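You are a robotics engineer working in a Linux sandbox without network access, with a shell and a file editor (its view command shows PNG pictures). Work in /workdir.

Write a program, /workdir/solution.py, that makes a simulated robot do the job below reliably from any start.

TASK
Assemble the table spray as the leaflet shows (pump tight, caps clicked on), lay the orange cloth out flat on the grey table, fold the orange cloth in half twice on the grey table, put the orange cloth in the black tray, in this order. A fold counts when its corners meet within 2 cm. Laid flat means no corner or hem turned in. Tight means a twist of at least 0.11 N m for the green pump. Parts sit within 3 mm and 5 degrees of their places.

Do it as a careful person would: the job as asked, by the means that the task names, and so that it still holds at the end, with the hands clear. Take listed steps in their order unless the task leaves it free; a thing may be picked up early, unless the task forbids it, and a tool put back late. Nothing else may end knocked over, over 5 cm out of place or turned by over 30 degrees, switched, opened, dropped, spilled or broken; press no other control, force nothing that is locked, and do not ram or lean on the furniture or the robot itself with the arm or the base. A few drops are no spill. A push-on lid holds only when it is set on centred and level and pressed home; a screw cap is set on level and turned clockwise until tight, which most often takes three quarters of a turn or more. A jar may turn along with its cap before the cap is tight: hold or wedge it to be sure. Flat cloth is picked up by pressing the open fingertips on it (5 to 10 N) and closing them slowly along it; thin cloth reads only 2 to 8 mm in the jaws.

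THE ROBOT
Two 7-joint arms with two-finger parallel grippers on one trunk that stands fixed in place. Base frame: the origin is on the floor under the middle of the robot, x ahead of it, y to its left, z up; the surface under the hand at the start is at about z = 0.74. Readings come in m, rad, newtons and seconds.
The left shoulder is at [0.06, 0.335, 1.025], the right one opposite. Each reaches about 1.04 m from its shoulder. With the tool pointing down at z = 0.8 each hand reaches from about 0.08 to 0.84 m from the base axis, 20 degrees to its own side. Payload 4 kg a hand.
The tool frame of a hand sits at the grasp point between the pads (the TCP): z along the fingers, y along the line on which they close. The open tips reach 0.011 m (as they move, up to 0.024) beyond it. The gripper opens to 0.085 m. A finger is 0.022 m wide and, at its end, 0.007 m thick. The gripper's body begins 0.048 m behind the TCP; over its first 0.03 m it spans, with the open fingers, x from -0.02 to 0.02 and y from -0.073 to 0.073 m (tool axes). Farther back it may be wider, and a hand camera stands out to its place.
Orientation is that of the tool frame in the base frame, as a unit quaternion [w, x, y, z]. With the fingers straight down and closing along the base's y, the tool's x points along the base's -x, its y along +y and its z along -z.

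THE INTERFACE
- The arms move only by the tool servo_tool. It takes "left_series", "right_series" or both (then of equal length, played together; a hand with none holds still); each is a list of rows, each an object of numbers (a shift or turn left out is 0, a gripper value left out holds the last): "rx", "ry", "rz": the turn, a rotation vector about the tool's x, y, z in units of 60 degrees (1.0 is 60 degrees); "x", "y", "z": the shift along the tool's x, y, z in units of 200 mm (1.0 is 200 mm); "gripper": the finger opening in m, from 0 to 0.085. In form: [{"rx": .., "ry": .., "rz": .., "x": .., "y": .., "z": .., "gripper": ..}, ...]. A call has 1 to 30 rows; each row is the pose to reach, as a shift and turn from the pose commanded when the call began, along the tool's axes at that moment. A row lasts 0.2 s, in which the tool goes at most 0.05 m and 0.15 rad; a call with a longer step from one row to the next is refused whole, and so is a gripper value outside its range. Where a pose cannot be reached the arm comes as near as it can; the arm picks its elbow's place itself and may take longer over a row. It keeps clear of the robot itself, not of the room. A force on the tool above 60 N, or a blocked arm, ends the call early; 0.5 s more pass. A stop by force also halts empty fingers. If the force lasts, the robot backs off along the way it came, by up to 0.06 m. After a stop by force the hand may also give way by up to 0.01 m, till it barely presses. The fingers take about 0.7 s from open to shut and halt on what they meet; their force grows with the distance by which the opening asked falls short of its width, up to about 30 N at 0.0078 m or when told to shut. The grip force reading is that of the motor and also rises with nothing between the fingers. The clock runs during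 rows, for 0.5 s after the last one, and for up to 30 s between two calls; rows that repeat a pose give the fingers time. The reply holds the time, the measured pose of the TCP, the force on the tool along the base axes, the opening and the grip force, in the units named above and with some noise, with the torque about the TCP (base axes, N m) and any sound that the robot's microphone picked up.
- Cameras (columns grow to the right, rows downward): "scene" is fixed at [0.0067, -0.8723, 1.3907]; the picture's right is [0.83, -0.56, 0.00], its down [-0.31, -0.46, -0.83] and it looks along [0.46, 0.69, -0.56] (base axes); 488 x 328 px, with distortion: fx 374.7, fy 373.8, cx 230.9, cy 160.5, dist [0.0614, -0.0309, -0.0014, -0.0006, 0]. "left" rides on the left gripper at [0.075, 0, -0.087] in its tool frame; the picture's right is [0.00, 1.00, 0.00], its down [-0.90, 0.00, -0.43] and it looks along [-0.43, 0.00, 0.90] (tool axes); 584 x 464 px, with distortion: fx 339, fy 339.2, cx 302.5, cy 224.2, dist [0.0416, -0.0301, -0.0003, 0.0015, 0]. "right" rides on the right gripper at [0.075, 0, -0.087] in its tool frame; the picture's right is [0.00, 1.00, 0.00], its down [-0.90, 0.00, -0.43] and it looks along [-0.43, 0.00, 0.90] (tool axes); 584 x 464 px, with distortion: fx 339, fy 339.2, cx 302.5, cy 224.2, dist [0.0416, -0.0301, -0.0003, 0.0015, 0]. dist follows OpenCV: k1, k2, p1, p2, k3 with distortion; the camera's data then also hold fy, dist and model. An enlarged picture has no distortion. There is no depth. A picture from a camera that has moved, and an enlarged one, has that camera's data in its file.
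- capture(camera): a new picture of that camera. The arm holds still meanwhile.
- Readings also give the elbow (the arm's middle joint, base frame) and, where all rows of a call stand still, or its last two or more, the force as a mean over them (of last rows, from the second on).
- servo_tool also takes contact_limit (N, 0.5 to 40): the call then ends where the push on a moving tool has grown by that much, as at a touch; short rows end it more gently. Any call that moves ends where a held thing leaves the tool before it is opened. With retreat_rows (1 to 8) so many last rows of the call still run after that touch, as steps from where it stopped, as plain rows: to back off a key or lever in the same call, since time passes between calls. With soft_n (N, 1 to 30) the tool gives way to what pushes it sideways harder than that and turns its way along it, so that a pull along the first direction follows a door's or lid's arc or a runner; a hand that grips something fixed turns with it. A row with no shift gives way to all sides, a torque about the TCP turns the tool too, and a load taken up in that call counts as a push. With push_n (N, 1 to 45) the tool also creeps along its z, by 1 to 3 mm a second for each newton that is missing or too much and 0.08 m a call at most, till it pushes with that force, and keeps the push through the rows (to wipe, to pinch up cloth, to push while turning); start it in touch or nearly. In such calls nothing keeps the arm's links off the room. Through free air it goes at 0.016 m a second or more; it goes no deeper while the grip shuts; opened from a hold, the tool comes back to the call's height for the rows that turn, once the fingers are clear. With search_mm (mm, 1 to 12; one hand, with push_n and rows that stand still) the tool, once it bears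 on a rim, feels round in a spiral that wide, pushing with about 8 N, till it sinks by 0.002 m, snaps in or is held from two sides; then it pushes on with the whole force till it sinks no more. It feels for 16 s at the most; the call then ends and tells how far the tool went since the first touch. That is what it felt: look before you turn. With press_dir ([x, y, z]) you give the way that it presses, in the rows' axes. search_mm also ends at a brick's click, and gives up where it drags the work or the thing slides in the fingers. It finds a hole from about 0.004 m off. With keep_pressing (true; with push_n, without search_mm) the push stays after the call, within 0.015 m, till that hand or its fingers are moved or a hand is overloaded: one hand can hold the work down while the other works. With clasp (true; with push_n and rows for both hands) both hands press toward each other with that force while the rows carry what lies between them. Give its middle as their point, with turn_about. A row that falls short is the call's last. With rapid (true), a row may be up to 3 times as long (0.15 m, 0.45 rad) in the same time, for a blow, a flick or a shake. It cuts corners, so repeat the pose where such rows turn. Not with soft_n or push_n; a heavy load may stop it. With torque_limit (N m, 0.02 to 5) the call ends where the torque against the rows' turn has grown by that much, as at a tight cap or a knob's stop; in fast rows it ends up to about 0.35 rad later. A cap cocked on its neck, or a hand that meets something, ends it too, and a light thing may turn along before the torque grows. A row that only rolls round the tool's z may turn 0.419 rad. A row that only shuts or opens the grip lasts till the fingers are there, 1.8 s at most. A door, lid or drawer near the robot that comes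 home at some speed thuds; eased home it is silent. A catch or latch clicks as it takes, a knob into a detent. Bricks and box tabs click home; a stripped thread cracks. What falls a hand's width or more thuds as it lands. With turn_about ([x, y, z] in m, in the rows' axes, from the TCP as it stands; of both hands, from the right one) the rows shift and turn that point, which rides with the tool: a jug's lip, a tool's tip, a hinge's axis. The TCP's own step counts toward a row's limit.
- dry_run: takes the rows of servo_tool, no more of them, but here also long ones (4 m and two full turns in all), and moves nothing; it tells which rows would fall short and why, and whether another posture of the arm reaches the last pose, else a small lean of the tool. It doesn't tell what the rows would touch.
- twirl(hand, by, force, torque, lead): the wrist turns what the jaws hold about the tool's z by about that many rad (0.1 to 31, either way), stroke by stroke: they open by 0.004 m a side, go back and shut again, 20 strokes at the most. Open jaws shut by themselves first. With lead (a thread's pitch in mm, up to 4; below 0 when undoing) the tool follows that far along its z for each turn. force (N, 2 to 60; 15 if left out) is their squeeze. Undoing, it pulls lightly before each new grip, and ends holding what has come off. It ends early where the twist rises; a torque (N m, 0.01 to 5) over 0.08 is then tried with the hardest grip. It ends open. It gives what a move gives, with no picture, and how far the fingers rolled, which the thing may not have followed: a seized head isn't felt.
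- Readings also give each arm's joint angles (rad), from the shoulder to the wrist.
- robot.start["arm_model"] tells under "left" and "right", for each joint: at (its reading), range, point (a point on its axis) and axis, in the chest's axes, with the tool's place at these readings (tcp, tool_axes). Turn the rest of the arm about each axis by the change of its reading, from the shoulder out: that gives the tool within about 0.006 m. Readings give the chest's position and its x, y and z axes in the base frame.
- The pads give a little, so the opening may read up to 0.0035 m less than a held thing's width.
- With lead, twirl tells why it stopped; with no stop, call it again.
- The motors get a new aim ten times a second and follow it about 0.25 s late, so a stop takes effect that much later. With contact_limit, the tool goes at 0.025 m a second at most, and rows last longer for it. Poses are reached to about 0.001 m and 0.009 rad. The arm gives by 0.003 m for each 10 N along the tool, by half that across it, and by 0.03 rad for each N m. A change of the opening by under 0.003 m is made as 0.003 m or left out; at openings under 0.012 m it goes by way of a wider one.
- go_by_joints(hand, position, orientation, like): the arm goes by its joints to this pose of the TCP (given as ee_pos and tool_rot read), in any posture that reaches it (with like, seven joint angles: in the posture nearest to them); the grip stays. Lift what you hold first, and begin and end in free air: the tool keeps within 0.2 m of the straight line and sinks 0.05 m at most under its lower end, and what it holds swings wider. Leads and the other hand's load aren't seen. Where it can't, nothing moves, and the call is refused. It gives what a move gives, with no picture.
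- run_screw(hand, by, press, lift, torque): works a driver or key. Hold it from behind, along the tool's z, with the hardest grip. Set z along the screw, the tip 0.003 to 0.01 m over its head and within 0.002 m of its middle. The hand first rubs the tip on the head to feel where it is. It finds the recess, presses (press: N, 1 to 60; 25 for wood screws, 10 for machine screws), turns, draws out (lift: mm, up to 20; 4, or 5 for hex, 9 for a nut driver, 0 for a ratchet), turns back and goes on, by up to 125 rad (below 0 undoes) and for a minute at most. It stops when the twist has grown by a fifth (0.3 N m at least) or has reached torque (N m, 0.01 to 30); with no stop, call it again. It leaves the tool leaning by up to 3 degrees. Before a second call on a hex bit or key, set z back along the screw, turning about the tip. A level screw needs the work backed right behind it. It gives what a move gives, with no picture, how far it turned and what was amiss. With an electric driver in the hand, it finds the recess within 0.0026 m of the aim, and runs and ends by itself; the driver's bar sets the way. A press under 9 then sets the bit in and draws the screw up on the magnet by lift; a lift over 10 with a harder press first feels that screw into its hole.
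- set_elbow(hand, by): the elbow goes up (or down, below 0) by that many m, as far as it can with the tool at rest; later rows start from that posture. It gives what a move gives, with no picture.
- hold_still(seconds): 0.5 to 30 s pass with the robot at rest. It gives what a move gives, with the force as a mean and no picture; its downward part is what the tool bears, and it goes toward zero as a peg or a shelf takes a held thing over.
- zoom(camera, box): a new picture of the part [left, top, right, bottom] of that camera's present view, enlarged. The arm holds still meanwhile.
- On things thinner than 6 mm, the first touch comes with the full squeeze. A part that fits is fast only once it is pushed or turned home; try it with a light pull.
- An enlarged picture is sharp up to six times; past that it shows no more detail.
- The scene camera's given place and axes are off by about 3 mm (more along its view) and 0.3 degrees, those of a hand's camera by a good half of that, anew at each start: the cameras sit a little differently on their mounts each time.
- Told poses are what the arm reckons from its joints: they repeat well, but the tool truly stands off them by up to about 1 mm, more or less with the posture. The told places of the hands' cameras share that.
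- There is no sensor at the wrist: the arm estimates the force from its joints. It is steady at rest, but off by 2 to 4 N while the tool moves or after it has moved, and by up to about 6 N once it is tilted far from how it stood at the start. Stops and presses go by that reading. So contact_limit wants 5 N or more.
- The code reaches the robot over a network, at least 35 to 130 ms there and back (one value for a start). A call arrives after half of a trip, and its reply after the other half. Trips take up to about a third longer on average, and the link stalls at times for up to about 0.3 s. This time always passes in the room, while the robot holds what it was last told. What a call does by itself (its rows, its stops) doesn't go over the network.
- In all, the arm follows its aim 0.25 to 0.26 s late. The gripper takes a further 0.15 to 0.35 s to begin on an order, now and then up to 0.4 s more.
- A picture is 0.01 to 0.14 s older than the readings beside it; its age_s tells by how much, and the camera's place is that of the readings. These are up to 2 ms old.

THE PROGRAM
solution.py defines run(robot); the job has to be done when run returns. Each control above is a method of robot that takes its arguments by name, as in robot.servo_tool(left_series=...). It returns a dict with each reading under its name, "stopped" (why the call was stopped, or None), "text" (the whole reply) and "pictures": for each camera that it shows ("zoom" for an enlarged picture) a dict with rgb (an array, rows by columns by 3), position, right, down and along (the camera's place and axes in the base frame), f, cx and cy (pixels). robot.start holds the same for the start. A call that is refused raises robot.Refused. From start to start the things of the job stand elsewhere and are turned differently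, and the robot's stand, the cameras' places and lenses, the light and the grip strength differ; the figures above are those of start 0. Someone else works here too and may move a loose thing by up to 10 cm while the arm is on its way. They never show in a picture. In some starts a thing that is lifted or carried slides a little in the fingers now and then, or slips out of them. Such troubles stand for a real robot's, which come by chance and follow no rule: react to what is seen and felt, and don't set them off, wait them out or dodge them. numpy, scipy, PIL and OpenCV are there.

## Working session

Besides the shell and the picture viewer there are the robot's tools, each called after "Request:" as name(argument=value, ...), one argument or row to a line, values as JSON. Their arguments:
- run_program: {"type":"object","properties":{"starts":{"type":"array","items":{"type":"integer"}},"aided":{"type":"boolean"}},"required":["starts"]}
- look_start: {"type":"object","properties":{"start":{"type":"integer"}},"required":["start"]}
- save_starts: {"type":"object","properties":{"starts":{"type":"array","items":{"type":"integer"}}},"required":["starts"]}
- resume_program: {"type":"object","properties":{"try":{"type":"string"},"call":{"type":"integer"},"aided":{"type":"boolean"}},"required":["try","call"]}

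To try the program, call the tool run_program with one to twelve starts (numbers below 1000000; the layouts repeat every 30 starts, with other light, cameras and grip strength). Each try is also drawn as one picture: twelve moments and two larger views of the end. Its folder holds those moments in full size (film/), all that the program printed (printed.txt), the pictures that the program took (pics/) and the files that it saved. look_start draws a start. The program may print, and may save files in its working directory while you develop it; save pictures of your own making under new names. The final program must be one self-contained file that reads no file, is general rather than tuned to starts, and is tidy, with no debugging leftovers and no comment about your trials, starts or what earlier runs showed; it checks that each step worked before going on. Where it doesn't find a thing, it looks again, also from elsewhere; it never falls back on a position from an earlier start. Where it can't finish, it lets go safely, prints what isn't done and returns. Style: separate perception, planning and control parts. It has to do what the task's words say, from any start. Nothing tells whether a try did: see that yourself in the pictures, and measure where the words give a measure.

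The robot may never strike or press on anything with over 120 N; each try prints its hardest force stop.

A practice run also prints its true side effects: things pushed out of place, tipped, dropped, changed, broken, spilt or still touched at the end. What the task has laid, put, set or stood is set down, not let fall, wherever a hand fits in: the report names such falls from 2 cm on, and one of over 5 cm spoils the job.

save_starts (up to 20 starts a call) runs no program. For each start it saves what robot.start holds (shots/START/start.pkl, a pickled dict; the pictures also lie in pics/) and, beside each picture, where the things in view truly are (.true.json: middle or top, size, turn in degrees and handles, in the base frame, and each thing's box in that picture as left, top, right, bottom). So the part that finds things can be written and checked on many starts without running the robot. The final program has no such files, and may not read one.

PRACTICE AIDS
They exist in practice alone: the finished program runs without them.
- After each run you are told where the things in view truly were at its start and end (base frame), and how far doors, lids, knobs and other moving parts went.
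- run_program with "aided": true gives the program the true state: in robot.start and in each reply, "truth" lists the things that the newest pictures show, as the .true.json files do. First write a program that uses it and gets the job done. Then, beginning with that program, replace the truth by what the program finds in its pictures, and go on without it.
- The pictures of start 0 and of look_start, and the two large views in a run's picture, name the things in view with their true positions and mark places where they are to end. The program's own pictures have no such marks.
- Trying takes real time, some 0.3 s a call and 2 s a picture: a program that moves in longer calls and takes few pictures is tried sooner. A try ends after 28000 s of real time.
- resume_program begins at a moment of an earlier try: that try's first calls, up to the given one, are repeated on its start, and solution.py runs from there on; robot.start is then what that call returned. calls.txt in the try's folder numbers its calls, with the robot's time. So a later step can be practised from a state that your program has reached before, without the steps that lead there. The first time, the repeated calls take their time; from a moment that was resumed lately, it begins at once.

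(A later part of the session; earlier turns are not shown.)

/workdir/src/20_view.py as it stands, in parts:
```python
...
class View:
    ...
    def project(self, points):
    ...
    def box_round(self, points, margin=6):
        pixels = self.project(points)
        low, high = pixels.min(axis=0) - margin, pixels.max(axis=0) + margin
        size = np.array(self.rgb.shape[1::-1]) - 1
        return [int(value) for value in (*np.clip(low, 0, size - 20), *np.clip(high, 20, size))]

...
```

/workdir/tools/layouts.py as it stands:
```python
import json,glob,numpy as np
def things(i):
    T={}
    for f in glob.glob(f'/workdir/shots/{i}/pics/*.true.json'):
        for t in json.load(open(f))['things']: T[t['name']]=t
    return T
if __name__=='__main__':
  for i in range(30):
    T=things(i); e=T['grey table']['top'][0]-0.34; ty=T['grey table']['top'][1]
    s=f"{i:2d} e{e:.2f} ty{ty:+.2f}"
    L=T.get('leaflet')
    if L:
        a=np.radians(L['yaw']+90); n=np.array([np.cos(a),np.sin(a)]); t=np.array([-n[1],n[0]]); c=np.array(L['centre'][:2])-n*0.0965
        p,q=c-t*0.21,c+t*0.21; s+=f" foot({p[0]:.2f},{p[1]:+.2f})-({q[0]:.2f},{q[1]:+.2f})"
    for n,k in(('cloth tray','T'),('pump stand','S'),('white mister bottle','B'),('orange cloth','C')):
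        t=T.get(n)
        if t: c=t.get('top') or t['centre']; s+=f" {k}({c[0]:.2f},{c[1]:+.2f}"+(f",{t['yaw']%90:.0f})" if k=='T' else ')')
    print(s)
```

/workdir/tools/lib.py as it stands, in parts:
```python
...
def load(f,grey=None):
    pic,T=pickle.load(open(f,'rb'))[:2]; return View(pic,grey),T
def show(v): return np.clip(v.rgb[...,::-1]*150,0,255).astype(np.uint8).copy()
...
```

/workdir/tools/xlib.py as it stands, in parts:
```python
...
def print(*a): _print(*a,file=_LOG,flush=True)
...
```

```bash
cd /workdir && cat src/26_parts.py dev/asm1.py tools/lib.py tools/t6.py tools/t9.py; ls; ls tries 2>/dev/null | tail -30
```

```text
# ======================================================================================
# Perception: the parts of the spray
# ======================================================================================


@dataclass(frozen=True)
class Part:
    """A round part. From above it shows a disc, its mark; the other heights are counted from its own underside."""
    name: str
    colour: str
    radius: float
    height: float
    mark_radius: float
    mark_height: float
    grip: float                                   # of the TCP that takes it
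    seat: float = 0.0                             # its underside over the table, once it is fitted
    stands: float = 0.0                           # and before that


BOTTLE = Part("bottle", "hole", 0.021, 0.127, 0.008, 0.127, grip=0.1)
RING = Part("yellow ring", "yellow", 0.016, 0.009, 0.016, 0.009, grip=0.0255, seat=0.103)
PUMP = Part("green pump", "green", 0.0145, 0.118, 0.0145, 0.098, grip=0.1085, seat=0.03, stands=0.01)
BUTTON = Part("spray button", "white", 0.008, 0.017, 0.008, 0.017, grip=0.029, seat=0.141)
COVER = Part("blue cover", "blue", 0.0145, 0.033, 0.0145, 0.033, grip=0.033, seat=0.132)
PARTS = (BOTTLE, RING, PUMP, BUTTON, COVER)
CLEAR_MARK, FAINT_MARK = 0.13, 0.08               # the least scores that show a part: anywhere, and where it is expected


def likeness(view, colour, most=0.5):
    """An image that is high where the picture has that colour."""
    red, green, blue = np.moveaxis(cv2.GaussianBlur(view.rgb, (0, 0), 0.7), 2, 0) + 0.06
    if colour == "white":
        return np.log(np.minimum(np.minimum(red, green), blue))
    if colour == "hole":
        return -np.log(np.minimum(red, green))
    lead = {"yellow": np.minimum(np.log(green / blue), 2 * np.log(1.45 * green / red)),
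            "green": np.log(green / np.maximum(red, blue)) * 1.5,
            "blue": np.log(blue / np.maximum(red, green)) * 1.5}[colour]
    return np.clip(lead, 0.0, most)


def hidden_by(solid, view, places, height):
    """Whether the solid stands between the camera and the places at that height."""
    points = on_table(places.reshape(-1, 2), height)
    shares = (np.linspace(height, max(solid.height, height), 7) - height) / (view.origin[2] - TABLE_Z - height)
    gaps = [solid.distance(points + (view.origin - points) * share) for share in shares]
    return (np.min(gaps, axis=0) < 0.004).reshape(places.shape[:-1])


def mark_scores(view, part, places, step, height):
    """For each place of a grid: how far the part's mark there would stand out on its three weakest sides."""
    image = view.sample(likeness(view, part.colour), on_table(places, height))
    unseen, image = np.isnan(image), np.nan_to_num(image)
    size = round(0.026 / step)
    x, y = np.mgrid[-size:size + 1, -size:size + 1] * step
    out, octant = np.hypot(x, y) - part.mark_radius, (np.degrees(np.arctan2(y, x)) + 22.5) % 360 // 45

    def mean_over(cells):
        return cv2.filter2D(image, -1, cells / cells.sum())

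    body = (out < -0.0007) & (out > (-0.0045 if part is RING else -0.008))
    around = (out > 0.0012) & (out < (0.009 if part is BOTTLE else 0.006))
    inside = mean_over(body)
    sides = np.sort([inside - mean_over(around & (octant == k)) for k in range(8)], axis=0)
    scores = np.minimum(sides[2:5].mean(axis=0), 0.6)
    if part is BOTTLE:
        scores = np.minimum(scores, 0.35 - mean_over(around))
    if part is BUTTON:
        scores = np.minimum(scores, inside + 0.25)
    return np.where(ndimage.maximum_filter(unseen, round(2 * part.mark_radius / step) + 3), np.nan, scores)


def find_part(views, part, low, high, solids=(), height=None, step=0.0015):
    """(how clearly it shows, its place): the best place within a box, as all the views that see it judge it."""
    height = part.stands + part.mark_height if height is None else height
    places, scores = grid(np.array(low) - 0.03, np.array(high) + 0.03, step), []
    for view in views:
        score = ndimage.maximum_filter(np.nan_to_num(mark_scores(view, part, places, step, height), nan=-9.0), 3)
        for solid in solids:
            coarse = hidden_by(solid, view, places[::4, ::4], height)
            score[np.kron(coarse, np.ones((4, 4), bool))[:score.shape[0], :score.shape[1]]] = -9.0
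        scores.append(np.where(score > -9.0, score, np.nan))
    total = np.nansum(scores, axis=0) / (np.isfinite(scores).sum(axis=0) + 0.7)
    for solid in solids:
        total[solid.distance(on_table(places.reshape(-1, 2), -0.02)).reshape(total.shape) < 0.0] = 0.0
    find_part.last = total, places
    index = np.unravel_index(np.argmax(ndimage.gaussian_filter(total, 0.8)), total.shape)
    return float(total[index]), places[index]


def centre_mark(view, part, xy, height):
    """The middle of the part's mark near xy, from a circle of its size fitted to its edge; None if there is none."""
    pixel = (view.origin[2] - TABLE_Z - height) / view.matrix[0, 0]
    image = likeness(view, part.colour, most=1.0)
    image = cv2.GaussianBlur(-np.exp(-image) if part is BOTTLE else image, (0, 0), 0.0003 / pixel)
    spokes = np.array([heading(angle) for angle in range(0, 360, 5)])
    for span in (0.003, 0.0015, 0.0012):
        radii = part.mark_radius + np.arange(-span, span, 0.0001)
        values = view.sample(image, on_table(xy + spokes[:, None] * radii[:, None], height))
        falls = np.nan_to_num(values[:, :-4] - values[:, 4:])
        edge = xy + spokes * radii[np.argmax(falls, axis=1) + 2, None]
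        clear = falls.max(axis=1) > max(0.015, 0.2 * np.percentile(falls.max(axis=1), 75))
        if clear.mean() < 0.6:
            return None
        fit = least_squares(lambda circle: np.linalg.norm(edge[clear] - circle[:2], axis=1) - circle[2],
                            [*xy, part.mark_radius], loss="cauchy", f_scale=0.0002, x_scale=0.001)
        xy = fit.x[:2]
    round_share = np.count_nonzero(np.abs(fit.fun) < 0.0004) / len(spokes)
    centre_mark.last = (fit.x[2], round_share)
    return xy if round_share > 0.78 and abs(fit.x[2] - part.mark_radius) < 0.0009 else None

NM=dict(zip(PARTS,("white mister bottle","yellow neck ring","green pump","spray button","blue cover")))
SKEW=np.zeros(2); TIGHT=0.17; ARMS=[None]
def HOOK(tag,part):
    a=ARMS[0]
    if tag in('above',): a.capture('left')
    if tag in('left','twirled'): a.capture('right')
    t=TRUTH[NM[part]]; b=TRUTH[NM[BOTTLE]]
    log('HOOK',tag,part.name,'rel',mm(np.array(t['centre'][:2])-b['centre'][:2]),'z',t['foot_top_z'],'tilt',t['tilt'],'yaw',t['yaw'],'| bottle',b['centre'],b['tilt'],b['yaw'],'short %.1f'%(1000*(a.pose('left').p[2]-TABLE_Z-part.seat-part.grip)))
def run(robot):
    arms=ARMS[0]=Arms(robot)
    room=survey(arms); log('ROOM',room.edge,room.leaflet,room.tray,{p.name:x for p,x in room.places.items()})
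    A=Assembly(arms,room); A.run(); log('SQUINT',A.squint)
    arms.go({})
    mat=plan_mat(room.edge,room.fixtures()); log('MAT',mat,room.left_end); A.set_aside(mat); arms.go({}); log('BOTTLE',room.places[BOTTLE])
import glob,pickle,sys,os
for _f in sorted(glob.glob('/workdir/src/*.py')):
    exec(compile(open(_f).read(),_f,'exec'))
sys.path.insert(0,'/workdir/tools')
from sheet import sheet
np.set_printoptions(precision=4,suppress=True,linewidth=200)
def load(f,grey=None):
    pic,T=pickle.load(open(f,'rb'))[:2]; return View(pic,grey),T
def show(v): return np.clip(v.rgb[...,::-1]*150,0,255).astype(np.uint8).copy()
def ortho(v,img,c,half,res=0.001,h=0.004):
    g=np.arange(-half,half,res); P=np.stack(np.meshgrid(c[0]-g,c[1]-g,indexing='ij'),-1); P=on_table(P,h)
    if img.ndim==3: return np.nan_to_num(np.stack([v.sample(img[...,k],P) for k in range(3)],-1))
    return np.nan_to_num(v.sample(img,P))
def tag(f): return f.split('runs/')[-1].replace('_start','s')[:-4]
if os.path.exists('/workdir/v/a.png'): os.remove('/workdir/v/a.png')
exec(open('/workdir/tools/lib.py').read())
from layouts import things
NM=dict(zip(PARTS,("white mister bottle","yellow neck ring","green pump","spray button","blue cover")))
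def room_of(i):
    T=things(i)
    for f in glob.glob(f'runs/01[2-4]_start{i}/*.pkl')[:12]:
        for k,x in pickle.load(open(f,'rb'))[1].items():
            if k!='orange cloth': T.setdefault(k,x)
    if any(n not in T for n in [*NM.values(),'cloth tray','grey table','orange cloth']): return None
    e=T['grey table']['top'][0]-0.35
    l=T.get('leaflet',dict(centre=[e+0.5,T['grey table']['top'][1]+0.05],yaw=-90)); t=T['cloth tray']
    r=Room(e,T["grey table"]["top"][1]+0.6,Block(np.array(l['centre'][:2]),l['yaw']+90,LEAFLET_HALF,0.265,0.57),Block(np.array(t['top'][:2]),t['yaw'],(0.11,0.11),0.03))
    c=np.array(T['orange cloth']['corners'])[:,:2]; c=c.mean(0)+(c-c.mean(0))*1.15
    r.cloth=Cloth(resampled(np.vstack([np.linspace(a,b,30) for a,b in zip(c,np.roll(c,-1,0))])),None,None,True)
    for p,n in NM.items(): r.note(p,np.array(T[n]['centre'][:2]))
    return r
if __name__=='__main__':
  for i in range(30):
    room=room_of(i)
    if room is None: print(i,'-'); continue
    import time; t=time.time(); st=plan_station(room); s=f"{i:2d} B{room.places[BOTTLE]} {st and st[0]} {time.time()-t:.1f}"
    if st: room.places[BOTTLE]=st[0]
    b=room.places[BOTTLE]
    m,pose=plan_hold(b,room)
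    s+=f" hold {m*1000:+.0f} az{bearing(pose.lean):.0f} dip{90-norm(pose.lean):.0f}"
    for p in PARTS[1:]:
        a,c=plan_pick(p,room,pose),plan_pick(p,room,None)
        s+=f" | {p.name[-4:]} {a[0]*1000:+.0f}/{a[2]:.0f} {c[0]*1000:+.0f}/{c[2]:.0f}"; del room.places[p]; 
        room.bottle_height=p.seat+p.height if p is not RING else 0.127
    print(s)
__name__='x'
exec(open('/workdir/tools/t6.py').read())
X,Y=AHEAD,LEFTWARD
for i in range(30):
    room=room_of(i)
    if room is None: continue
    S=room.fixtures(); mat=plan_mat(room.edge,S); c=mat.centre
    f=lambda ends,way,cen,**k: '%+3.0f'%(1000*plan_fold(np.array(ends),way,cen,S,**k)[0])
    s=f"{i:2d} c{c} f1x {f([c-Y*.147,c+Y*.147],X,c)} {f([c-Y*.147,c+Y*.147],-X,c)} f1y {f([c-X*.147,c+X*.147],Y,c)} {f([c-X*.147,c+X*.147],-Y,c)}"
    ex,ey=[c-X*.074,c+X*.074],[c-Y*.074,c+Y*.074]
    s+=f" | P {f(ex,Y,c)} {f(ex,-Y,c)} lean {f(ex,Y,c,lean=40)} {f(ex,-Y,c,lean=40)} | Q {f(ey,X,c)} lean {f(ey,X,c,lean=40)} {f(ey,-X,c,lean=40)} {f(ey,-X,c+X*0.06,lean=40)} | R {f(ex,-X,c+X*0.06,lean=40)}"
    print(s)
__pycache__
dev
log.txt
pics
runs
shots
solution.py
src
start0
tools
v
```

```bash
cd /workdir && cat dev/clothlib.py dev/tray1.py
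```

```text
W=0.036
def true_solids():
    S=[]
    for n,t in TRUTH.items():
        if n=='leaflet': S.append(Block(np.array(t['centre'][:2]),t['yaw']+90,(0.0965,0.21),0.265,0.52))
        elif n=='cloth tray': S.append(Block(np.array(t['top'][:2]),t['yaw'],(0.11,0.11),0.03))
        elif n in('white mister bottle','pump stand','green pump','blue cover'): S.append(Post(np.array(t['centre'][:2]),t['size'][0]*(0.68 if n=='pump stand' else 0.5),t['foot_top_z'][1]-TABLE_Z))
    return S
def tip(xy,h,yaw,lean=(0,0),w=W): return Pose(np.zeros(3),yaw,np.array(lean,float)).placing([0,0,tip_reach(w)],at(xy,h))
def park(side): return Pose(np.array([0.33,0.47 if side=='left' else -0.47,1.02]),180.)
def overhead(arms,xy,name,h=0.44):
    side='right' if xy[1]<0.02 else 'left'; other='left' if side=='right' else 'right'
    opts=[]
    for yaw in (90,135,180,225,270):
      for back in (0,0.05,0.1):
        q=Pose(np.zeros(3),yaw,-heading(yaw)*12+[back*110,0]).placing(CAMERA_AT,at(xy-[back,0]+heading(yaw)*-0.03,h)); opts.append((fitness(side,[q],0.085,[])-back*0.1-abs(yaw-180)*1e-5,q))
    q=best(opts)[1]
    arms.move_all({side:[arms.pose(side).at_z(0.95),q],other:[arms.pose(other).at_z(0.95),park(other)]},grips={side:0.085})
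    snap(arms,side,name); return cl(name)
def pinch_all(arms,Q,f=6,w=W):
    arms.move_all({s:[arms.pose(s).at_z(max(0.95,arms.pose(s).p[2])),q.at_z(0.93),q.raised(0.04)] for s,q in Q.items()},grips={s:w for s in Q})
    arms.move_all({s:[q.raised(0.005)] for s,q in Q.items()},speed=0.012)
    arms.stand(list(Q),[w]*6,push_n=f)
    arms.stand(list(Q),list(np.linspace(w,0,5)[1:])+[0],push_n=f)
    arms.move_all({s:[q.raised(0.012)] for s,q in Q.items()},speed=0.006,grips={s:0 for s in Q}); log('held',[arms.opening(s) for s in Q])
    return min(arms.opening(s) for s in Q)>0.0007
def tension(arms):
    t=unit(arms.pose('left').p-arms.pose('right').p); return float((arms.force('right')-arms.force('left'))@t)/2
def do_lay(arms,G,yc,x0,x1,w=W):
    S=true_solids(); opts=[]
    for order in ((0,1),(1,0)):
        R={}
        for s,i in zip(SIDES,order):
            xy,n,t=G[i]; sg=1 if s=='left' else -1
            turn=nearest_turn(-90*sg-bearing(t),0); o=[]
            for yaw in (bearing(n)+90,bearing(n)-90):
                for k in (0,15,-15):
                    q=tip(xy,0,yaw,k*left_of(n)); e=tip([x0,yc+sg*0.14],0.3,yaw+turn,(-15,0)); f=tip([x1,yc+sg*0.14],0.01,yaw+turn)
                    ok=abs(wrist_roll(s,e)-wrist_roll(s,q)-turn)<120
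                    o.append((fitness(s,[q,e,f],W,S)-abs(k)*2e-4-(not ok),(q,yaw+turn)))
            R[s]=best(o)
        rot=abs(nearest_turn(bearing(G[order[0]][0]-G[order[1]][0]),90)-90)
        opts.append((min(R['left'][0],R['right'][0],pair_gap({s:[R[s][1][0]] for s in SIDES},W))-rot*1e-4,R))
    sc,R=best(opts); log('plan',sc)
    if not pinch_all(arms,{s:R[s][1][0] for s in SIDES},w=w):
        arms.stand(SIDES,[0.05]); return
    P={s:arms.pose(s) for s in SIDES}; d=P['left'].p[:2]-P['right'].p[:2]; span=min(norm(d),0.25)-0.015; mid=(P['left'].p[:2]+P['right'].p[:2])/2
    def Q(s,c,h,sp,ang=90,lean=0,yaw=None): return tip(np.array(c)+heading(ang)*sp/2*(1 if s=='left' else -1),h,R[s][1][1] if yaw is None else yaw,(lean,0),0)
    a0=nearest_turn(bearing(d),90); xh=x0+0.08
    def route(s):
        y0=P[s].yaw; y1=y0+nearest_turn(R[s][1][1]-y0,0); out=[]
        for k,h in ((0,0.08),(0.33,0.2),(0.66,0.29),(1,0.34)): out.append(Q(s,mid+k*(np.array([xh,yc])-mid),h,span,a0+k*(90-a0),0,y0+k*(y1-y0)))
        return out
    arms.move_all({s:route(s) for s in SIDES},speed=0.03)
    for k in range(3):
        arms.move_all({s:[Q(s,[xh,yc],0.34,0.29)] for s in SIDES},speed=0.004,contact_limit=5); span=norm(arms.pose('left').p-arms.pose('right').p); log('span',span,tension(arms))
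        if tension(arms)>1.5 or span>0.285: break
    cl('stretch'); span-=0.004
    for s in SIDES: snap(arms,s,'hang'+s)
    arms.move_all({s:[Q(s,[x0,yc],0.32,span,lean=-15),Q(s,[x0,yc],0.28,span,lean=-15)] for s in SIDES},speed=0.015,rest=2); cl('hang')
    arms.move_all({s:[Q(s,[x0+0.05,yc],0.252,span,lean=-15),Q(s,[x1-0.03,yc],0.022,span),Q(s,[x1,yc],0.012,span)] for s in SIDES},speed=0.016); cl('laid')
    arms.stand(SIDES,[0.055]); arms.move_all({s:[arms.pose(s).raised(0.08)] for s in SIDES},speed=0.02)
    for s in SIDES: snap(arms,s,'free'+s)
def corner_grasp(a,b,body,gap=0.003,side=0.012):
    t=unit(b-a); n=left_of(t); n=n if n@(body-a)>0 else -n
    return a+t*side+n*(W/2-gap),n,t
def do_fold(arms,src,dst,short,gap=0.003,tilt=0,hk=0.36,name='f',side=0.012,drop=0.008,rel=0.03,shift=np.zeros(2)):
    S=true_solids(); body=(dst[0]+dst[1])/2; opts=[]
    for order in ((0,1),(1,0)):
        R={}
        for s,i in zip(SIDES,order):
            xy,n,t=corner_grasp(src[i],src[1-i],body,gap,side); t2=unit(dst[1-i]-dst[i]); n2=left_of(t2); n2=n2 if n2@n>0 else -n2
            end=(dst[0]+dst[1])/2-t2*(norm(src[0]-src[1])/2-side)-n2*short+shift; X=norm(end-xy); o=[]
            for yaw in (bearing(n)+90,bearing(n)-90):
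                rt=[tip(xy,0,yaw,tilt*t)]
                for a in np.linspace(0,np.pi,9)[1:]:
                    k=(1-np.cos(a))/2; k=0.5*k+0.5*a/np.pi
                    rt.append(tip(xy+k*(end-xy),hk*X*np.sin(a)+k*drop,yaw+k*nearest_turn(bearing(n2)-bearing(n),0),tilt*t,0))
                o.append((fitness(s,rt,W,S),rt))
            R[s]=o
        for a in R['left']:
            for b in R['right']: 
                rt={'left':a[1],'right':b[1]}; opts.append((min(a[0],b[0],pair_gap(rt,W)),rt))
    sc,rt=best(opts); log('foldplan',sc)
    pinch_all(arms,{s:rt[s][0] for s in SIDES}); cl('pinched')
    arms.move_all({s:rt[s][1:] for s in SIDES},speed=0.018,rest=1); cl('over')
    arms.stand(SIDES,[rel]); arms.move_all({s:[arms.pose(s).shifted(-0.03*arms.pose(s).axes[:,2]),arms.pose(s).shifted(-0.03*arms.pose(s).axes[:,2]).raised(0.06)] for s in SIDES},speed=0.015)
def spread(tag,ax=None):
    C=cl(tag); d=(C-C[0])[:,:2]
    if ax is not None: d=d@np.array(ax).T
    log('  SPREAD',tag,np.round(d*1000).astype(int).tolist(),'z',np.round((C[:,2]-TABLE_Z)*1000).astype(int).tolist(),'max',round(max(norm((a-b)[:2]) for a in C for b in C),4),TRUTH['orange cloth']['lies_open'])
def carry(arms,edge_mid,out,depth,goal,us,w=0.045,inset=0.006,f=7,floor=0.004,push=4,off=0.,adv=0):
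    xy=edge_mid-out*(inset+w/2); wing=depth-inset-w; opts=[]
    for u in us:
      turn=nearest_turn(bearing(u)-bearing(out),0); end=goal+u*(depth/2-inset-w/2-adv*w/2)+left_of(u)*off
      for yaw in (bearing(out)+90,bearing(out)-90):
        q=tip(xy,0,yaw,w=w); e=tip(end,0.01,yaw+turn); s=tip(end-u*wing,wing,yaw+turn)
        opts.append((min(fitness('right',[q],w,true_solids()),fitness('right',[e,s],w,[]))-abs(turn)*1e-4-(abs(wrist_roll('right',e)-wrist_roll('right',q)-turn)>120),(q,u,turn,end)))
    sc,(q,u,turn,end)=best(opts); log('carryplan',sc,turn)
    arms.move_all({'right':[arms.pose('right').at_z(0.95),q.at_z(0.9),q.raised(0.04)],'left':[arms.pose('left').at_z(0.97),park('left'),park('left')]},grips={'right':w})
    arms.move('right',q.raised(0.012),speed=0.012)
    arms.stand(['right'],[w]*8,push_n=f)
    arms.stand(['right'],list(np.linspace(w,0,7)[1:])+[0],push_n=f); spread('closed')
    def Q(p,h,yaw=q.yaw+turn): return tip(p,h,yaw,w=0)
    arms.move('right',Q(xy,0.03,q.yaw),Q(xy-out*wing*0.45,wing+0.02,q.yaw),Q(xy-out*wing*0.45,wing+0.06,q.yaw),speed=0.012); spread('lifted')
    s=end-u*(wing+0.025)
    arms.move('right',Q(s,wing+0.06),speed=0.02,rest=2)
    arms.move('right',Q(s,floor+wing+0.008),Q(s+u*0.03,floor+wing-0.01),Q(end-u*0.01,floor+0.014),Q(end,floor+0.008),speed=0.008); spread('down')
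    G=[0]*3+list(np.linspace(0,w,7)[1:]); p=arms.pose('right')
    if push: arms.play({'right':[p.shifted(np.r_[u,0]*g/2*adv) for g in G]},{'right':G},push_n=push)
    else: arms.stand(['right'],[w])
    arms.move('right',arms.pose('right').raised(0.06),speed=0.015); spread('clear')
def to_tray(arms,C,x,y,var):
    """C: meeting corner; x,y: unit vectors from it along D (toward crease) and along C (toward spine)"""
    t=TRUTH['cloth tray']; tr=np.array(t['top'][:2]); us=[heading(t['yaw']+k*90) for k in range(4)]; D=0.143
    sg=np.sign(left_of(-y)@x)
    if var=='mid': carry(arms,C+x*D/2,-y,D,tr,us)
    if var=='midfree': carry(arms,C+x*D/2,-y,D,tr,us,push=0)
    if var=='near': carry(arms,C+x*0.04,-y,D,tr,us,push=0,off=-sg*0.03)
    if var=='corner': carry(arms,C,-unit(x+y),D*1.41,tr,[heading(t['yaw']+45+k*90) for k in range(4)],inset=0.008,push=0)
    if var=='cornerpush': carry(arms,C,-unit(x+y),D*1.41,tr,[heading(t['yaw']+45+k*90) for k in range(4)],inset=0.008)
    overhead(arms,tr,'tray',0.3); spread('end')
def lift_fold(arms,ends,u,half,goal,w=0.04,tilt=0,side=0.014,one=False,f=7,hend=0.008):
    """ends: both ends of the fold line; u: stroke direction; half: length of each half; goal: where the crease is to lie"""
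    S=true_solids(); mid=(ends[0]+ends[1])/2; t=unit(ends[1]-ends[0]); n=left_of(t); n=n if n@u>0 else -n
    span=norm(ends[1]-ends[0])-2*side; wing=half-w/2; turn=nearest_turn(bearing(u)-bearing(n),0); t2=heading(bearing(t)+turn)
    def route(k,yaw):
        a=mid+t*k*span/2; e=goal+t2*k*(span/2); L=-t*k*tilt; L2=-t2*k*tilt; s=e-u*(wing+0.03)
        def Q(p,h): return tip(p,h,yaw+turn,L2,0)
        return [tip(a,0,yaw,L,w),tip(a,0.03,yaw,L,0),tip(a,half+0.015,yaw,L,0),Q(s,half+0.015),Q(s,half-0.004),Q(s+u*0.035,wing-0.012),Q(e-u*0.012,hend+0.008),Q(e,hend)]
    opts=[]; yaws=(bearing(n)+90,bearing(n)-90)
    if one:
        for y in yaws: r=route(0,y); opts.append((fitness('right',r,w,S),{'right':r}))
    else:
      for k in (1,-1):
        for a in yaws:
            for b in yaws:
                rt={'left':route(k,a),'right':route(-k,b)}; opts.append((min(fitness('left',rt['left'],w,S),fitness('right',rt['right'],w,S),pair_gap(rt,w)),rt))
    sc,rt=best(opts); log('foldplan',sc); H=list(rt)
    pinch_all(arms,{s:rt[s][0] for s in H},f,w); cl('pinched')
    arms.move_all({s:rt[s][1:5] for s in H},speed=0.014,rest=2); cl('hang')
    arms.move_all({s:rt[s][5:] for s in H},speed=0.011); cl('down')
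    arms.stand(H,[0.03]); arms.move_all({s:[arms.pose(s).shifted(-0.03*arms.pose(s).axes[:,2]),arms.pose(s).shifted(-0.03*arms.pose(s).axes[:,2]).raised(0.06)] for s in H},speed=0.015)
def two_lift_folds(arms,C,one=False):
    c=C.mean(0); o=np.argsort(C[:,0]); near=sorted(o[:2],key=lambda i:C[i,1]); far=sorted(o[2:],key=lambda i:C[i,1])
    x,y=np.eye(2)
    lift_fold(arms,(C[near]+C[far])/2,x,0.148,c+x*0.03)
    C=overhead(arms,c-x*0.04,'fold1',0.38)[:,:2]; log('ERR1',np.round((C[far]-C[near])*1000).tolist())
    A=[(C[near[k]]+C[far[k]])/2 for k in (0,1)]; yy=unit(A[1]-A[0]); xx=-left_of(yy); m=(A[0]+A[1])/2
    lift_fold(arms,[m,m+xx*0.14],y,0.148,m+xx*0.07+y*0.04,w=0.045,tilt=0 if one else 12,side=0.016,one=one,hend=0.012)
    C=overhead(arms,m+xx*0.07-y*0.03,'fold2',0.3)[:,:2]; log('ERR2',np.round((C[[far[0],far[1],near[1]]]-C[near[0]])*1000).tolist()); spread('fold2')
    return C

def survey_shots(arms):
    for k,y in enumerate((0.12,0.24)):
        arms.move_all({s:[Pose(np.array([0.42,y*g,1.08]),0.,np.array([30.,0]))] for s,g in zip(SIDES,(1,-1))})
        for s in SIDES: snap(arms,s,f'far{k}{s}')
    for k,(x,y) in enumerate(((0.56,0.30),(0.42,0.16))):
        arms.move_all({s:[Pose(np.zeros(3),180.,np.array([20.,0])).placing(CAMERA_AT,at([x,y*g],0.44))] for s,g in zip(SIDES,(1,-1))})
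        for s in SIDES: snap(arms,s,f'top{k}{s}')
def spread(tag):
    C=cl(tag); d=np.round((C-C[1])[:,:2]*1000).astype(int).tolist(); log('  SPREAD',tag,d, 'max',round(max(norm((a-b)[:2]) for a in C for b in C),4),TRUTH['orange cloth']['lies_open'])
def carry(arms,edge_mid,out,depth,goal,u,w=0.045,inset=0.006,f=7,floor=0.004):
    """edge_mid: middle of the held edge, out: its outward normal; u: direction of out in the tray"""
    xy=edge_mid-out*(inset+w/2); wing=depth-inset-w; turn=nearest_turn(bearing(u)-bearing(out),0)
    end=goal+u*(depth/2-inset-w/2); opts=[]
    for yaw in (bearing(out)+90,bearing(out)-90):
        q=tip(xy,0,yaw,w=w); e=tip(end,0,yaw+turn)
        opts.append((fitness('right',[q,e],w,[])-(abs(wrist_roll('right',e)-wrist_roll('right',q)-turn)>120),q))
    q=best(opts)[1]
    arms.move('right',arms.pose('right').at_z(0.9),q.at_z(0.88),q.raised(0.04),grip=w)
    arms.move('right',q.raised(0.012),speed=0.012)
    arms.stand(['right'],[w]*8,push_n=f)
    arms.stand(['right'],list(np.linspace(w,0,7)[1:])+[0],push_n=f); spread('closed')
    def Q(p,h,yaw=q.yaw+turn): return tip(p,h,yaw,w=0)
    arms.move('right',Q(xy,0.03,q.yaw),Q(xy-out*0.04,wing+0.02,q.yaw),Q(xy-out*0.04,wing+0.06,q.yaw),speed=0.012); spread('lifted'); snap(arms,'scene','lift')
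    s=end-u*(wing+0.025)
    arms.move('right',Q(s,wing+0.06),speed=0.02,rest=2)
    arms.move('right',Q(s,floor+wing+0.008),Q(s+u*0.03,floor+wing-0.01),Q(end-u*0.01,floor+0.014),Q(end,floor+0.008),speed=0.008); spread('down')
    arms.stand(['right'],[0]*3+list(np.linspace(0,w,7)[1:]),push_n=4); spread('opened')
    arms.move('right',arms.pose('right').raised(0.06),speed=0.015); spread('clear')
def run(robot):
    arms=Arms(robot)
    for t in robot.start['truth']: TRUTH[t['name']]=t
    snap(arms,'scene','s0'); spread('start')
    tr=np.array(TRUTH['cloth tray']['top'][:2]); y=heading(84)
    if VAR=='spine': carry(arms,np.array([0.35,-0.025]),y,0.14,tr,heading(71))
    else: carry(arms,np.array([0.335,-0.158]),-y,0.14,tr,heading(-109))
    overhead(arms,tr,'tray',0.3); spread('end')
VAR='free'
```

```bash
cd /workdir && ls runs | tr '\n' ' '; grep -h -E "ERR1|ERR2|SPREAD|held" runs/01[3-7]*/log.txt | cut -c1-170 | head -90; cat dev/cloth4.py dev/cloth5.py
```

```text
003_start0 004_start1 004_start8 005_start0 005_start7 006_start16 006_start2 006_start22 006_start4 007_start2 008_start2 008_start22 008_start24 008_start5 008_start8 008_start9 009_start2 010_start2 011_start2 012_start16 012_start22 012_start24 012_start3 012_start5 012_start9 013_start5 014_start1 014_start10 014_start11 014_start12 014_start13 014_start15 014_start17 014_start20 014_start6 014_start7 015_start5 016_start30 016_start31 016_start32 016_start33 016_start34 016_start35 016_start36 016_start37 016_start38 016_start39 016_start40 016_start41 017_start38 018_start38 019_start37 020_start37 021_start37 022_start37 held [0.0028, 0.0032]
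ERR1 [[2.0, -4.0], [5.0, -5.0]]
held [0.0044, 0.0052]
ERR2 [[-1.0, -3.0], [11.0, -3.0], [0.0, 9.0]]
  SPREAD fold2 [[0, 0], [0, -9], [-1, -12], [11, -12]] z [4, 12, 5, 1] max 0.0163 0.26
held [0.0032, 0.0024]
held [0.0029, 0.0029]
held [0.0029, 0.0032]
held [0.0029, 0.0029]
held [0.0044, 0.0079]
held [0.0029, 0.0079]
held [0.0024, 0.0048]
held [0.002, 0.0029]
held [0.0027, 0.004]
held [0.0076, 0.0068]
  [54] 119.5 servo  L [0.3364, 0.0721, 0.7745] y140 l[-0. -0.] F[1.1, 2.4, 1.9] o0.0027 g21 R [0.5471, -0.1046, 0.7719] y140 l[-12.   9.] F[0.5, -0.8, 1.2] o0.002 g21 r 2
held [0.0027, 0.002]
held [0.0027, 0.0032]
held [0.0023, 0.0072]
held [0.0036, 0.0029]
held [0.0029, 0.0029]
held [0.0032, 0.0032]
ERR1 [[7.0, -8.0], [-24.0, -9.0]]
held [0.0064, 0.0081]
ERR2 [[11.0, -12.0], [8.0, -10.0], [16.0, 6.0]]
  SPREAD fold2 [[0, 0], [-3, 2], [5, 18], [-11, 12]] z [9, 6, 1, 9] max 0.0187 0.27
  SPREAD closed [[0, 0], [-8, 0], [-5, 16], [-11, 5]] z [7, 6, 1, 7] max 0.0168 0.24
  SPREAD lifted [[0, 0], [-16, -32], [-11, -17], [-10, 3]] z [138, 9, 1, 137] max 0.0358 0.21
  SPREAD down [[0, 0], [-11, -19], [-6, -4], [-7, 8]] z [6, 7, 1, 7] max 0.0273 0.26
  SPREAD clear [[0, 0], [-13, -16], [-7, -1], [-14, 1]] z [6, 6, 1, 9] max 0.0206 0.26
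  SPREAD closed [[0, 0], [-19, -33], [-15, -17], [-10, -4]] z [6, 9, 1, 9] max 0.0381 0.25
  SPREAD lifted [[0, 0], [-25, -73], [-21, -58], [-15, -4]] z [140, 10, 1, 144] max 0.0772 0.22
  SPREAD down [[0, 0], [-17, -55], [-14, -41], [-17, -2]] z [6, 10, 1, 7] max 0.0576 0.28
  SPREAD clear [[0, 0], [-16, -55], [-13, -41], [-20, -8]] z [6, 9, 1, 6] max 0.0573 0.28
held [0.0032, 0.0024]
held [0.0032, 0.004]
held [0.0036, 0.0028]
held [0.0036, 0.0032]
ERR1 [[0.0, 7.0], [3.0, 11.0]]
held [0.0]
ERR2 [[0.0, 7.0], [-12.0, 305.0], [-15.0, 294.0]]
  SPREAD fold2 [[0, 0], [12, -298], [12, -305], [-3, -11]] z [1, 9, 14, 8] max 0.3052 0.51
  SPREAD closed [[0, 0], [28, -291], [33, -296], [-3, -12]] z [1, 8, 8, 9] max 0.2978 0.48
  SPREAD lifted [[0, 0], [45, -214], [53, -217], [-2, -13]] z [1, 133, 140, 10] max 0.2234 0.33
  SPREAD down [[0, 0], [26, -84], [31, -89], [1, -13]] z [1, 4, 4, 11] max 0.0942 0.21
  SPREAD clear [[0, 0], [11, -85], [9, -93], [-1, -12]] z [1, 4, 5, 10] max 0.0934 0.24
held [0.0036, 0.0028]
held [0.0028, 0.0032]
held [0.0032, 0.0028]
ERR1 [[5.0, 1.0], [8.0, 3.0]]
held [0.0]
ERR2 [[5.0, 1.0], [9.0, 300.0], [1.0, 297.0]]
  SPREAD fold2 [[0, 0], [-4, -299], [-9, -300], [-8, -3]] z [1, 6, 8, 1] max 0.3001 0.52
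  SPREAD closed [[0, 0], [4, -268], [2, -273], [-9, -8]] z [1, 1, 2, 1] max 0.273 0.48
  SPREAD lifted [[0, 0], [2, -190], [0, -197], [-10, -7]] z [1, 136, 140, 1] max 0.197 0.34
  SPREAD down [[0, 0], [2, -71], [0, -90], [-10, -7]] z [1, 1, 4, 1] max 0.09 0.19
  SPREAD clear [[0, 0], [-5, -68], [-9, -115], [-11, -6]] z [1, 1, 1, 1] max 0.1154 0.22
held [0.0032, 0.008]
held [0.0036, 0.0028]
held [0.0028, 0.0028]
held [0.0032, 0.0032]
held [0.0032, 0.0032]
ERR1 [[6.0, -7.0], [-3.0, -5.0]]
held [0.0048]
ERR2 [[-10.0, 0.0], [-11.0, 4.0], [-23.0, 30.0]]
  SPREAD fold2 [[0, 0], [-1, 4], [-13, 30], [10, 0]] z [6, 4, 2, 16] max 0.0378 0.26
  SPREAD closed [[0, 0], [-1, 2], [-6, 22], [9, -1]] z [4, 1, 1, 5] max 0.0275 0.24
  SPREAD lifted [[0, 0], [-1, 4], [1, 3], [8, -1]] z [138, 135, 127, 137] max 0.0103 0.12
  SPREAD down [[0, 0], [0, 3], [-5, 20], [9, -2]] z [3, 1, 1, 4] max 0.0261 0.23
  SPREAD clear [[0, 0], [-1, 5], [-11, 51], [9, -4]] z [6, 3, 2, 7] max 0.0585 0.25
held [0.0039, 0.0028]
held [0.0028, 0.0028]
held [0.0032, 0.0032]
ERR1 [[4.0, -5.0], [1.0, -2.0]]
held [0.0044, 0.008]
ERR2 [[1.0, -3.0], [-5.0, -2.0], [-10.0, 17.0]]
  SPREAD fold2 [[0, 0], [-1, 3], [-11, 20], [-6, 1]] z [3, 18, 1, 1] max 0.0228 0.27
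  SPREAD closed [[0, 0], [6, -5], [-7, 15], [-8, 6]] z [9, 21, 12, 7] max 0.0239 0.22
  SPREAD lifted [[0, 0], [3, -7], [-4, 8], [-6, 2]] z [140, 153, 146, 137] max 0.0166 0.12
  SPREAD down [[0, 0], [2, -6], [-6, 9], [0, 0]] z [6, 18, 10, 3] max 0.017 0.23
  SPREAD clear [[0, 0], [-5, -4], [-6, 16], [9, 4]] z [4, 12, 1, 1] max 0.02 0.25
  SPREAD closed [[0, 0], [2, -5], [-13, 13], [7, 1]] z [5, 14, 4, 2] max 0.0234 0.23
  SPREAD lifted [[0, 0], [0, -4], [-37, 23], [4, 0]] z [135, 145, 25, 131] max 0.047 0.13
  SPREAD down [[0, 0], [-6, -4], [-36, 102], [2, 7]] z [1, 6, 3, 1] max 0.1102 0.24
  SPREAD clear [[0, 0], [-8, -2], [-30, 97], [8, 6]] z [2, 15, 2, 1] max 0.1015 0.25
held [0.0033, 0.0009]
held [0.0027, 0.0033]
held [0.0027, 0.0081]
held [0.0027, 0.0039]
held [0.0035, 0.0035]
def run(robot):
    arms=Arms(robot); sid=start_id(robot)
    for t in robot.start['truth']: TRUTH[t['name']]=t
    c=np.array(TRUTH['orange cloth']['centre'])[:2]; C=overhead(arms,c,'heap')[:,:2]
    edge=TRUTH['grey table']['top'][0]-0.34; tr=TRUTH['cloth tray']; a=np.radians(tr['yaw']%90)
    yc=tr['top'][1]+0.11*(np.cos(a)+np.sin(a))+0.175
    x0=max(0.215,edge-0.03); x1=x0+0.325
    G=[]
    for i,j in ((3,2),(2,3)):
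        n=unit(c-C[i]); t=left_of(n); t=t if t@(C[j]-C[i])>0 else -t; G.append((C[i]+n*0.02,n,t))
    do_lay(arms,G,yc,x0,x1,0.044); c=np.array([x1-0.12,yc])
    for k in range(4):
        C=overhead(arms,c,f'lay{k}')[:,:2]
        L=[norm(C[i]-C[(i+1)%4]) for i in range(4)]; log('sides',np.array(L))
        if min(L)>0.287 and TRUTH['orange cloth']['lies_open']>0.96: break
        if k==3: return
        i=int(np.argmax(np.array(L)+[0.01,0,0,0])); a,b=C[i],C[(i+1)%4]
        do_lay(arms,[corner_grasp(a,b,C.mean(0)),corner_grasp(b,a,C.mean(0))],yc,x0,x1)
    o=np.argsort(C[:,0]); near=sorted(o[:2],key=lambda i:C[i,1]); far=sorted(o[2:],key=lambda i:C[i,1])
    y=unit(C[near[1]]-C[near[0]]); x=-left_of(y)
    do_fold(arms,C[far],C[near],0.05,name='f1',shift=-y*0.004)
    C=overhead(arms,c-[0.07,0],'fold1',0.38)[:,:2]; log('ERR1',np.round((C[far]-C[near])@np.array([x,y]).T*1000).tolist())
    A=[(C[near[k]]+C[far[k]])/2 for k in (0,1)]; y=unit(A[1]-A[0]); x=-left_of(y)
    do_fold(arms,[A[1],A[1]+x*0.138],[A[0],A[0]+x*0.138],0.037,tilt=12,name='f2',drop=0.014)
    C=overhead(arms,c-[0.07,0.07],'fold2',0.3)[:,:2]; log('ERR2',np.round((C[[far[0],far[1],near[1]]]-C[near[0]])@np.array([x,y]).T*1000).tolist()); spread('fold2')
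    to_tray(arms,C.mean(0),x,y,{5:'corner',9:'midfree',22:'near',24:'corner',3:'mid',11:'cornerpush',16:'near',12:'midfree'}[sid])
VARS=[dict(o=0.07,w=0.045,inset=0.010,push=4,adv=0),dict(o=0.035,w=0.045,inset=0.010,push=4,adv=0),dict(o=0.035,w=0.045,inset=0.010,push=4,adv=1),
      dict(o=0.07,w=0.045,inset=0.010,push=4,adv=1),dict(o=0.05,w=0.04,inset=0.016,push=6,adv=1),dict(o=0.05,w=0.058,inset=0.008,push=4,adv=1)]
def run(robot):
    arms=Arms(robot); sid=start_id(robot)
    for t in robot.start['truth']: TRUTH[t['name']]=t
    survey_shots(arms)
    c=np.array(TRUTH['orange cloth']['centre'])[:2]; C=overhead(arms,c,'heap',0.36)[:,:2]
    edge=TRUTH['grey table']['top'][0]-0.34; tr=TRUTH['cloth tray']; a=np.radians(tr['yaw']%90)
    yc=tr['top'][1]+0.11*(np.cos(a)+np.sin(a))+0.175
    x0=max(0.215,edge-0.04); x1=x0+0.325
    G=[]
    for i,j in ((3,2),(2,3)):
        n=unit(c-C[i]); t=left_of(n); t=t if t@(C[j]-C[i])>0 else -t; G.append((C[i]+n*0.02,n,t))
    do_lay(arms,G,yc,x0,x1,0.044); c=np.array([x1-0.10,yc])
    for k in range(4):
        C=overhead(arms,c,f'lay{k}')[:,:2]
        L=[norm(C[i]-C[(i+1)%4]) for i in range(4)]; log('sides',np.array(L))
        if min(L)>0.287 and TRUTH['orange cloth']['lies_open']>0.96: break
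        if k==3: return
        i=int(np.argmax(np.array(L)+[0.01,0,0,0])); a,b=C[i],C[(i+1)%4]
        do_lay(arms,[corner_grasp(a,b,C.mean(0)),corner_grasp(b,a,C.mean(0))],yc,x0,x1)
    C=two_lift_folds(arms,C,one=sid%2==1); x,y=np.eye(2); home=C.mean(0)+0.07*(x+y)
    for k in range(3):
        i=(sid//2+k*2+(k==2)*(sid%2))%6; v=dict(VARS[i]); o=v.pop('o'); P=np.array([C[:,0].mean(),C[:,1].min()])
        carry(arms,P+x*o,-y,0.143,home,[-y],floor=0,off=o-0.0715,**v)
        D=overhead(arms,home-y*0.03,f'carry{k}',0.3)[:,:2]
        ch=(D-D.mean(0))-(C-C.mean(0)); log('CHANGE',i,np.round(ch*1000).astype(int).tolist(),'max',round(max(norm(a-b) for a in D for b in D),4)); C=D
        if max(norm(a-b) for a in D for b in D)>0.04: break
```

```bash
cd /workdir && cat > tools/t10.py <<'E'
import re,sys,numpy as np,ast
for f in sys.argv[1:]:
    print(f)
    rows=[]
    for l in open(f):
        if l.startswith('CLOTH'):
            t=l.split()[1]; C=np.array(ast.literal_eval(l[l.index('[['):l.index(']]')+2])); rows.append((t,C))
    i=[k for k,(t,C) in enumerate(rows) if t=='fold1'][0]
    for t,C in rows[i-3:i+5]:
        print('  %-8s'%t,np.round((C-[0.4,0,0.74])*1000).astype(int).tolist())
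E
python3 tools/t10.py runs/013_start5/log.txt runs/014_start{20,12,17}/log.txt
```

```text
runs/013_start5/log.txt
  pinched  [[-101, 192, 1], [-107, -103, 6], [161, -112, 1], [164, 182, 1]]
  hang     [[-103, 188, 1], [-112, -105, 2], [-102, -109, 1], [-98, 182, 1]]
  down     [[-77, 191, 3], [-76, -106, 8], [-74, -110, 2], [-73, 186, 2]]
  fold1    [[-78, 191, 3], [-76, -106, 8], [-74, -110, 1], [-73, 186, 2]]
  pinched  [[-83, 167, 2], [-80, -83, 8], [-79, -86, 1], [-77, 166, 1]]
  hang     [[-74, -79, 3], [-80, -91, 9], [-75, -86, 1], [-65, -69, 1]]
  down     [[-79, -35, 4], [-79, -44, 12], [-80, -47, 5], [-68, -48, 1]]
  fold2    [[-77, -37, 4], [-77, -46, 12], [-78, -49, 5], [-66, -49, 1]]
runs/014_start20/log.txt
  pinched  [[184, -169, 10], [-79, -146, 14], [-54, 145, 6], [201, 128, 1]]
  hang     [[-52, -166, 14], [-92, -151, 11], [-56, 132, 12], [-53, 130, 11]]
  down     [[-39, -166, 1], [-42, -161, 14], [-39, 135, 6], [-38, 132, 2]]
  fold1    [[-39, -166, 1], [-43, -161, 14], [-40, 134, 7], [-39, 132, 2]]
  pinched  [[-46, -141, 1], [-49, -134, 13], [-43, 115, 7], [-42, 114, 2]]
  hang     [[-37, -128, 11], [-44, -150, 22], [-48, -119, 18], [-46, -130, 9]]
  down     [[-43, -104, 4], [-44, -100, 19], [-54, -84, 1], [-49, -103, 1]]
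  fold2    [[-43, -104, 3], [-44, -101, 18], [-54, -84, 1], [-49, -103, 1]]
runs/014_start12/log.txt
  pinched  [[251, -120, 1], [243, 175, 14], [-19, 169, 2], [-17, -129, 1]]
  hang     [[8, -124, 14], [8, 166, 7], [-16, 176, 21], [-2, -120, 7]]
  down     [[13, -130, 4], [-4, 167, 1], [20, 176, 4], [5, -122, 4]]
  fold1    [[12, -130, 3], [-4, 167, 1], [20, 176, 4], [5, -122, 4]]
  pinched  [[14, -111, 3], [5, 154, 1], [25, 159, 5], [7, -102, 4]]
  hang     [[15, -100, 4], [13, -94, 2], [20, -82, 8], [2, -104, 23]]
  down     [[17, -75, 9], [15, -73, 6], [23, -57, 1], [7, -63, 9]]
  fold2    [[18, -75, 9], [15, -73, 6], [23, -57, 1], [7, -63, 9]]
runs/014_start17/log.txt
  pinched  [[246, -136, 2], [235, 162, 10], [-13, 166, 1], [-20, -130, 13]]
  hang     [[-4, -136, 9], [18, 158, 21], [1, 165, 21], [-20, -130, 10]]
  down     [[11, -136, 3], [14, 163, 1], [18, 168, 5], [5, -129, 13]]
  fold1    [[11, -136, 3], [14, 163, 1], [17, 168, 5], [5, -129, 12]]
  pinched  [[13, -116, 3], [12, 147, 1], [14, 151, 5], [6, -109, 12]]
  hang     [[7, -98, 14], [5, -97, 13], [-7, -84, 25], [18, -115, 18]]
  down     [[5, -72, 6], [4, -68, 4], [-8, -43, 2], [16, -72, 16]]
  fold2    [[5, -73, 6], [4, -69, 4], [-8, -43, 2], [15, -73, 16]]
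```

```bash
cd /workdir && ls runs/014_start20 runs/014_start20/film | tr '\n' ' '; cat tools/sheet.py; cat > tools/t11.py <<'E'
exec(open('/workdir/tools/lib.py').read())
ims=[]
for f in sys.argv[1:]:
    v,T=load(f); C=np.array(T['orange cloth']['own_corners']); b=v.box_round(np.vstack([C,C+[0.16,0.16,0],C+[0.16,0,0],C+[0,0.16,0]]),20)
    im=show(v)
    for k,p in enumerate(v.project(C)): cv2.circle(im,tuple(np.round(p).astype(int)),1,(255,0,0),-1)
    ims.append(cv2.resize(im[b[1]:b[3],b[0]:b[2]],(520,520),interpolation=cv2.INTER_CUBIC))
cv2.imwrite('/workdir/v/a.png',np.hstack(ims))
E
python3 tools/t11.py runs/014_start20/*fold2.pkl runs/014_start17/*fold2.pkl runs/014_start12/*fold2.pkl
```

```text
runs/014_start20: 002_far0left.pkl 003_far0right.pkl 005_far1left.pkl 006_far1right.pkl 008_top0left.pkl 009_top0right.pkl 011_top1left.pkl 012_top1right.pkl 014_heap.pkl 022_hangleft.pkl 023_hangright.pkl 028_freeleft.pkl 029_freeright.pkl 031_lay0.pkl 039_hangleft.pkl 040_hangright.pkl 045_freeleft.pkl 046_freeright.pkl 048_lay1.pkl 059_fold1.pkl 070_fold2.pkl 081_carry0.pkl 092_carry1.pkl calls.txt film film.png log.txt pics printed.txt solution.py  runs/014_start20/film: 00_0s.png 01_21s.png 02_39s.png 03_57s.png 04_69s.png 05_86s.png 06_100s.png 07_125s.png 08_144s.png 09_175s.png 10_200s.png 11_235s.png import sys, numpy as np, cv2
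def sheet(files, out, cols=3, scale=1.0, labels=None):
    ims=[cv2.imread(f) if isinstance(f,str) else f for f in files]
    ims=[cv2.resize(i,None,fx=scale,fy=scale,interpolation=cv2.INTER_AREA if scale<1 else cv2.INTER_CUBIC) for i in ims]
    h=max(i.shape[0] for i in ims); w=max(i.shape[1] for i in ims)
    rows=(len(ims)+cols-1)//cols
    S=np.zeros((rows*h,cols*w,3),np.uint8)
    for k,i in enumerate(ims):
        r,c=divmod(k,cols); S[r*h:r*h+i.shape[0],c*w:c*w+i.shape[1]]=i
        lab=labels[k] if labels else (files[k].replace('/pics','')[-28:] if isinstance(files[k],str) else str(k))
        cv2.putText(S,lab,(c*w+3,r*h+14),0,0.45,(0,255,255),1)
    cv2.imwrite(out,S)
if __name__=='__main__':
    sheet(sys.argv[4:],sys.argv[1],int(sys.argv[2]),float(sys.argv[3]))
```

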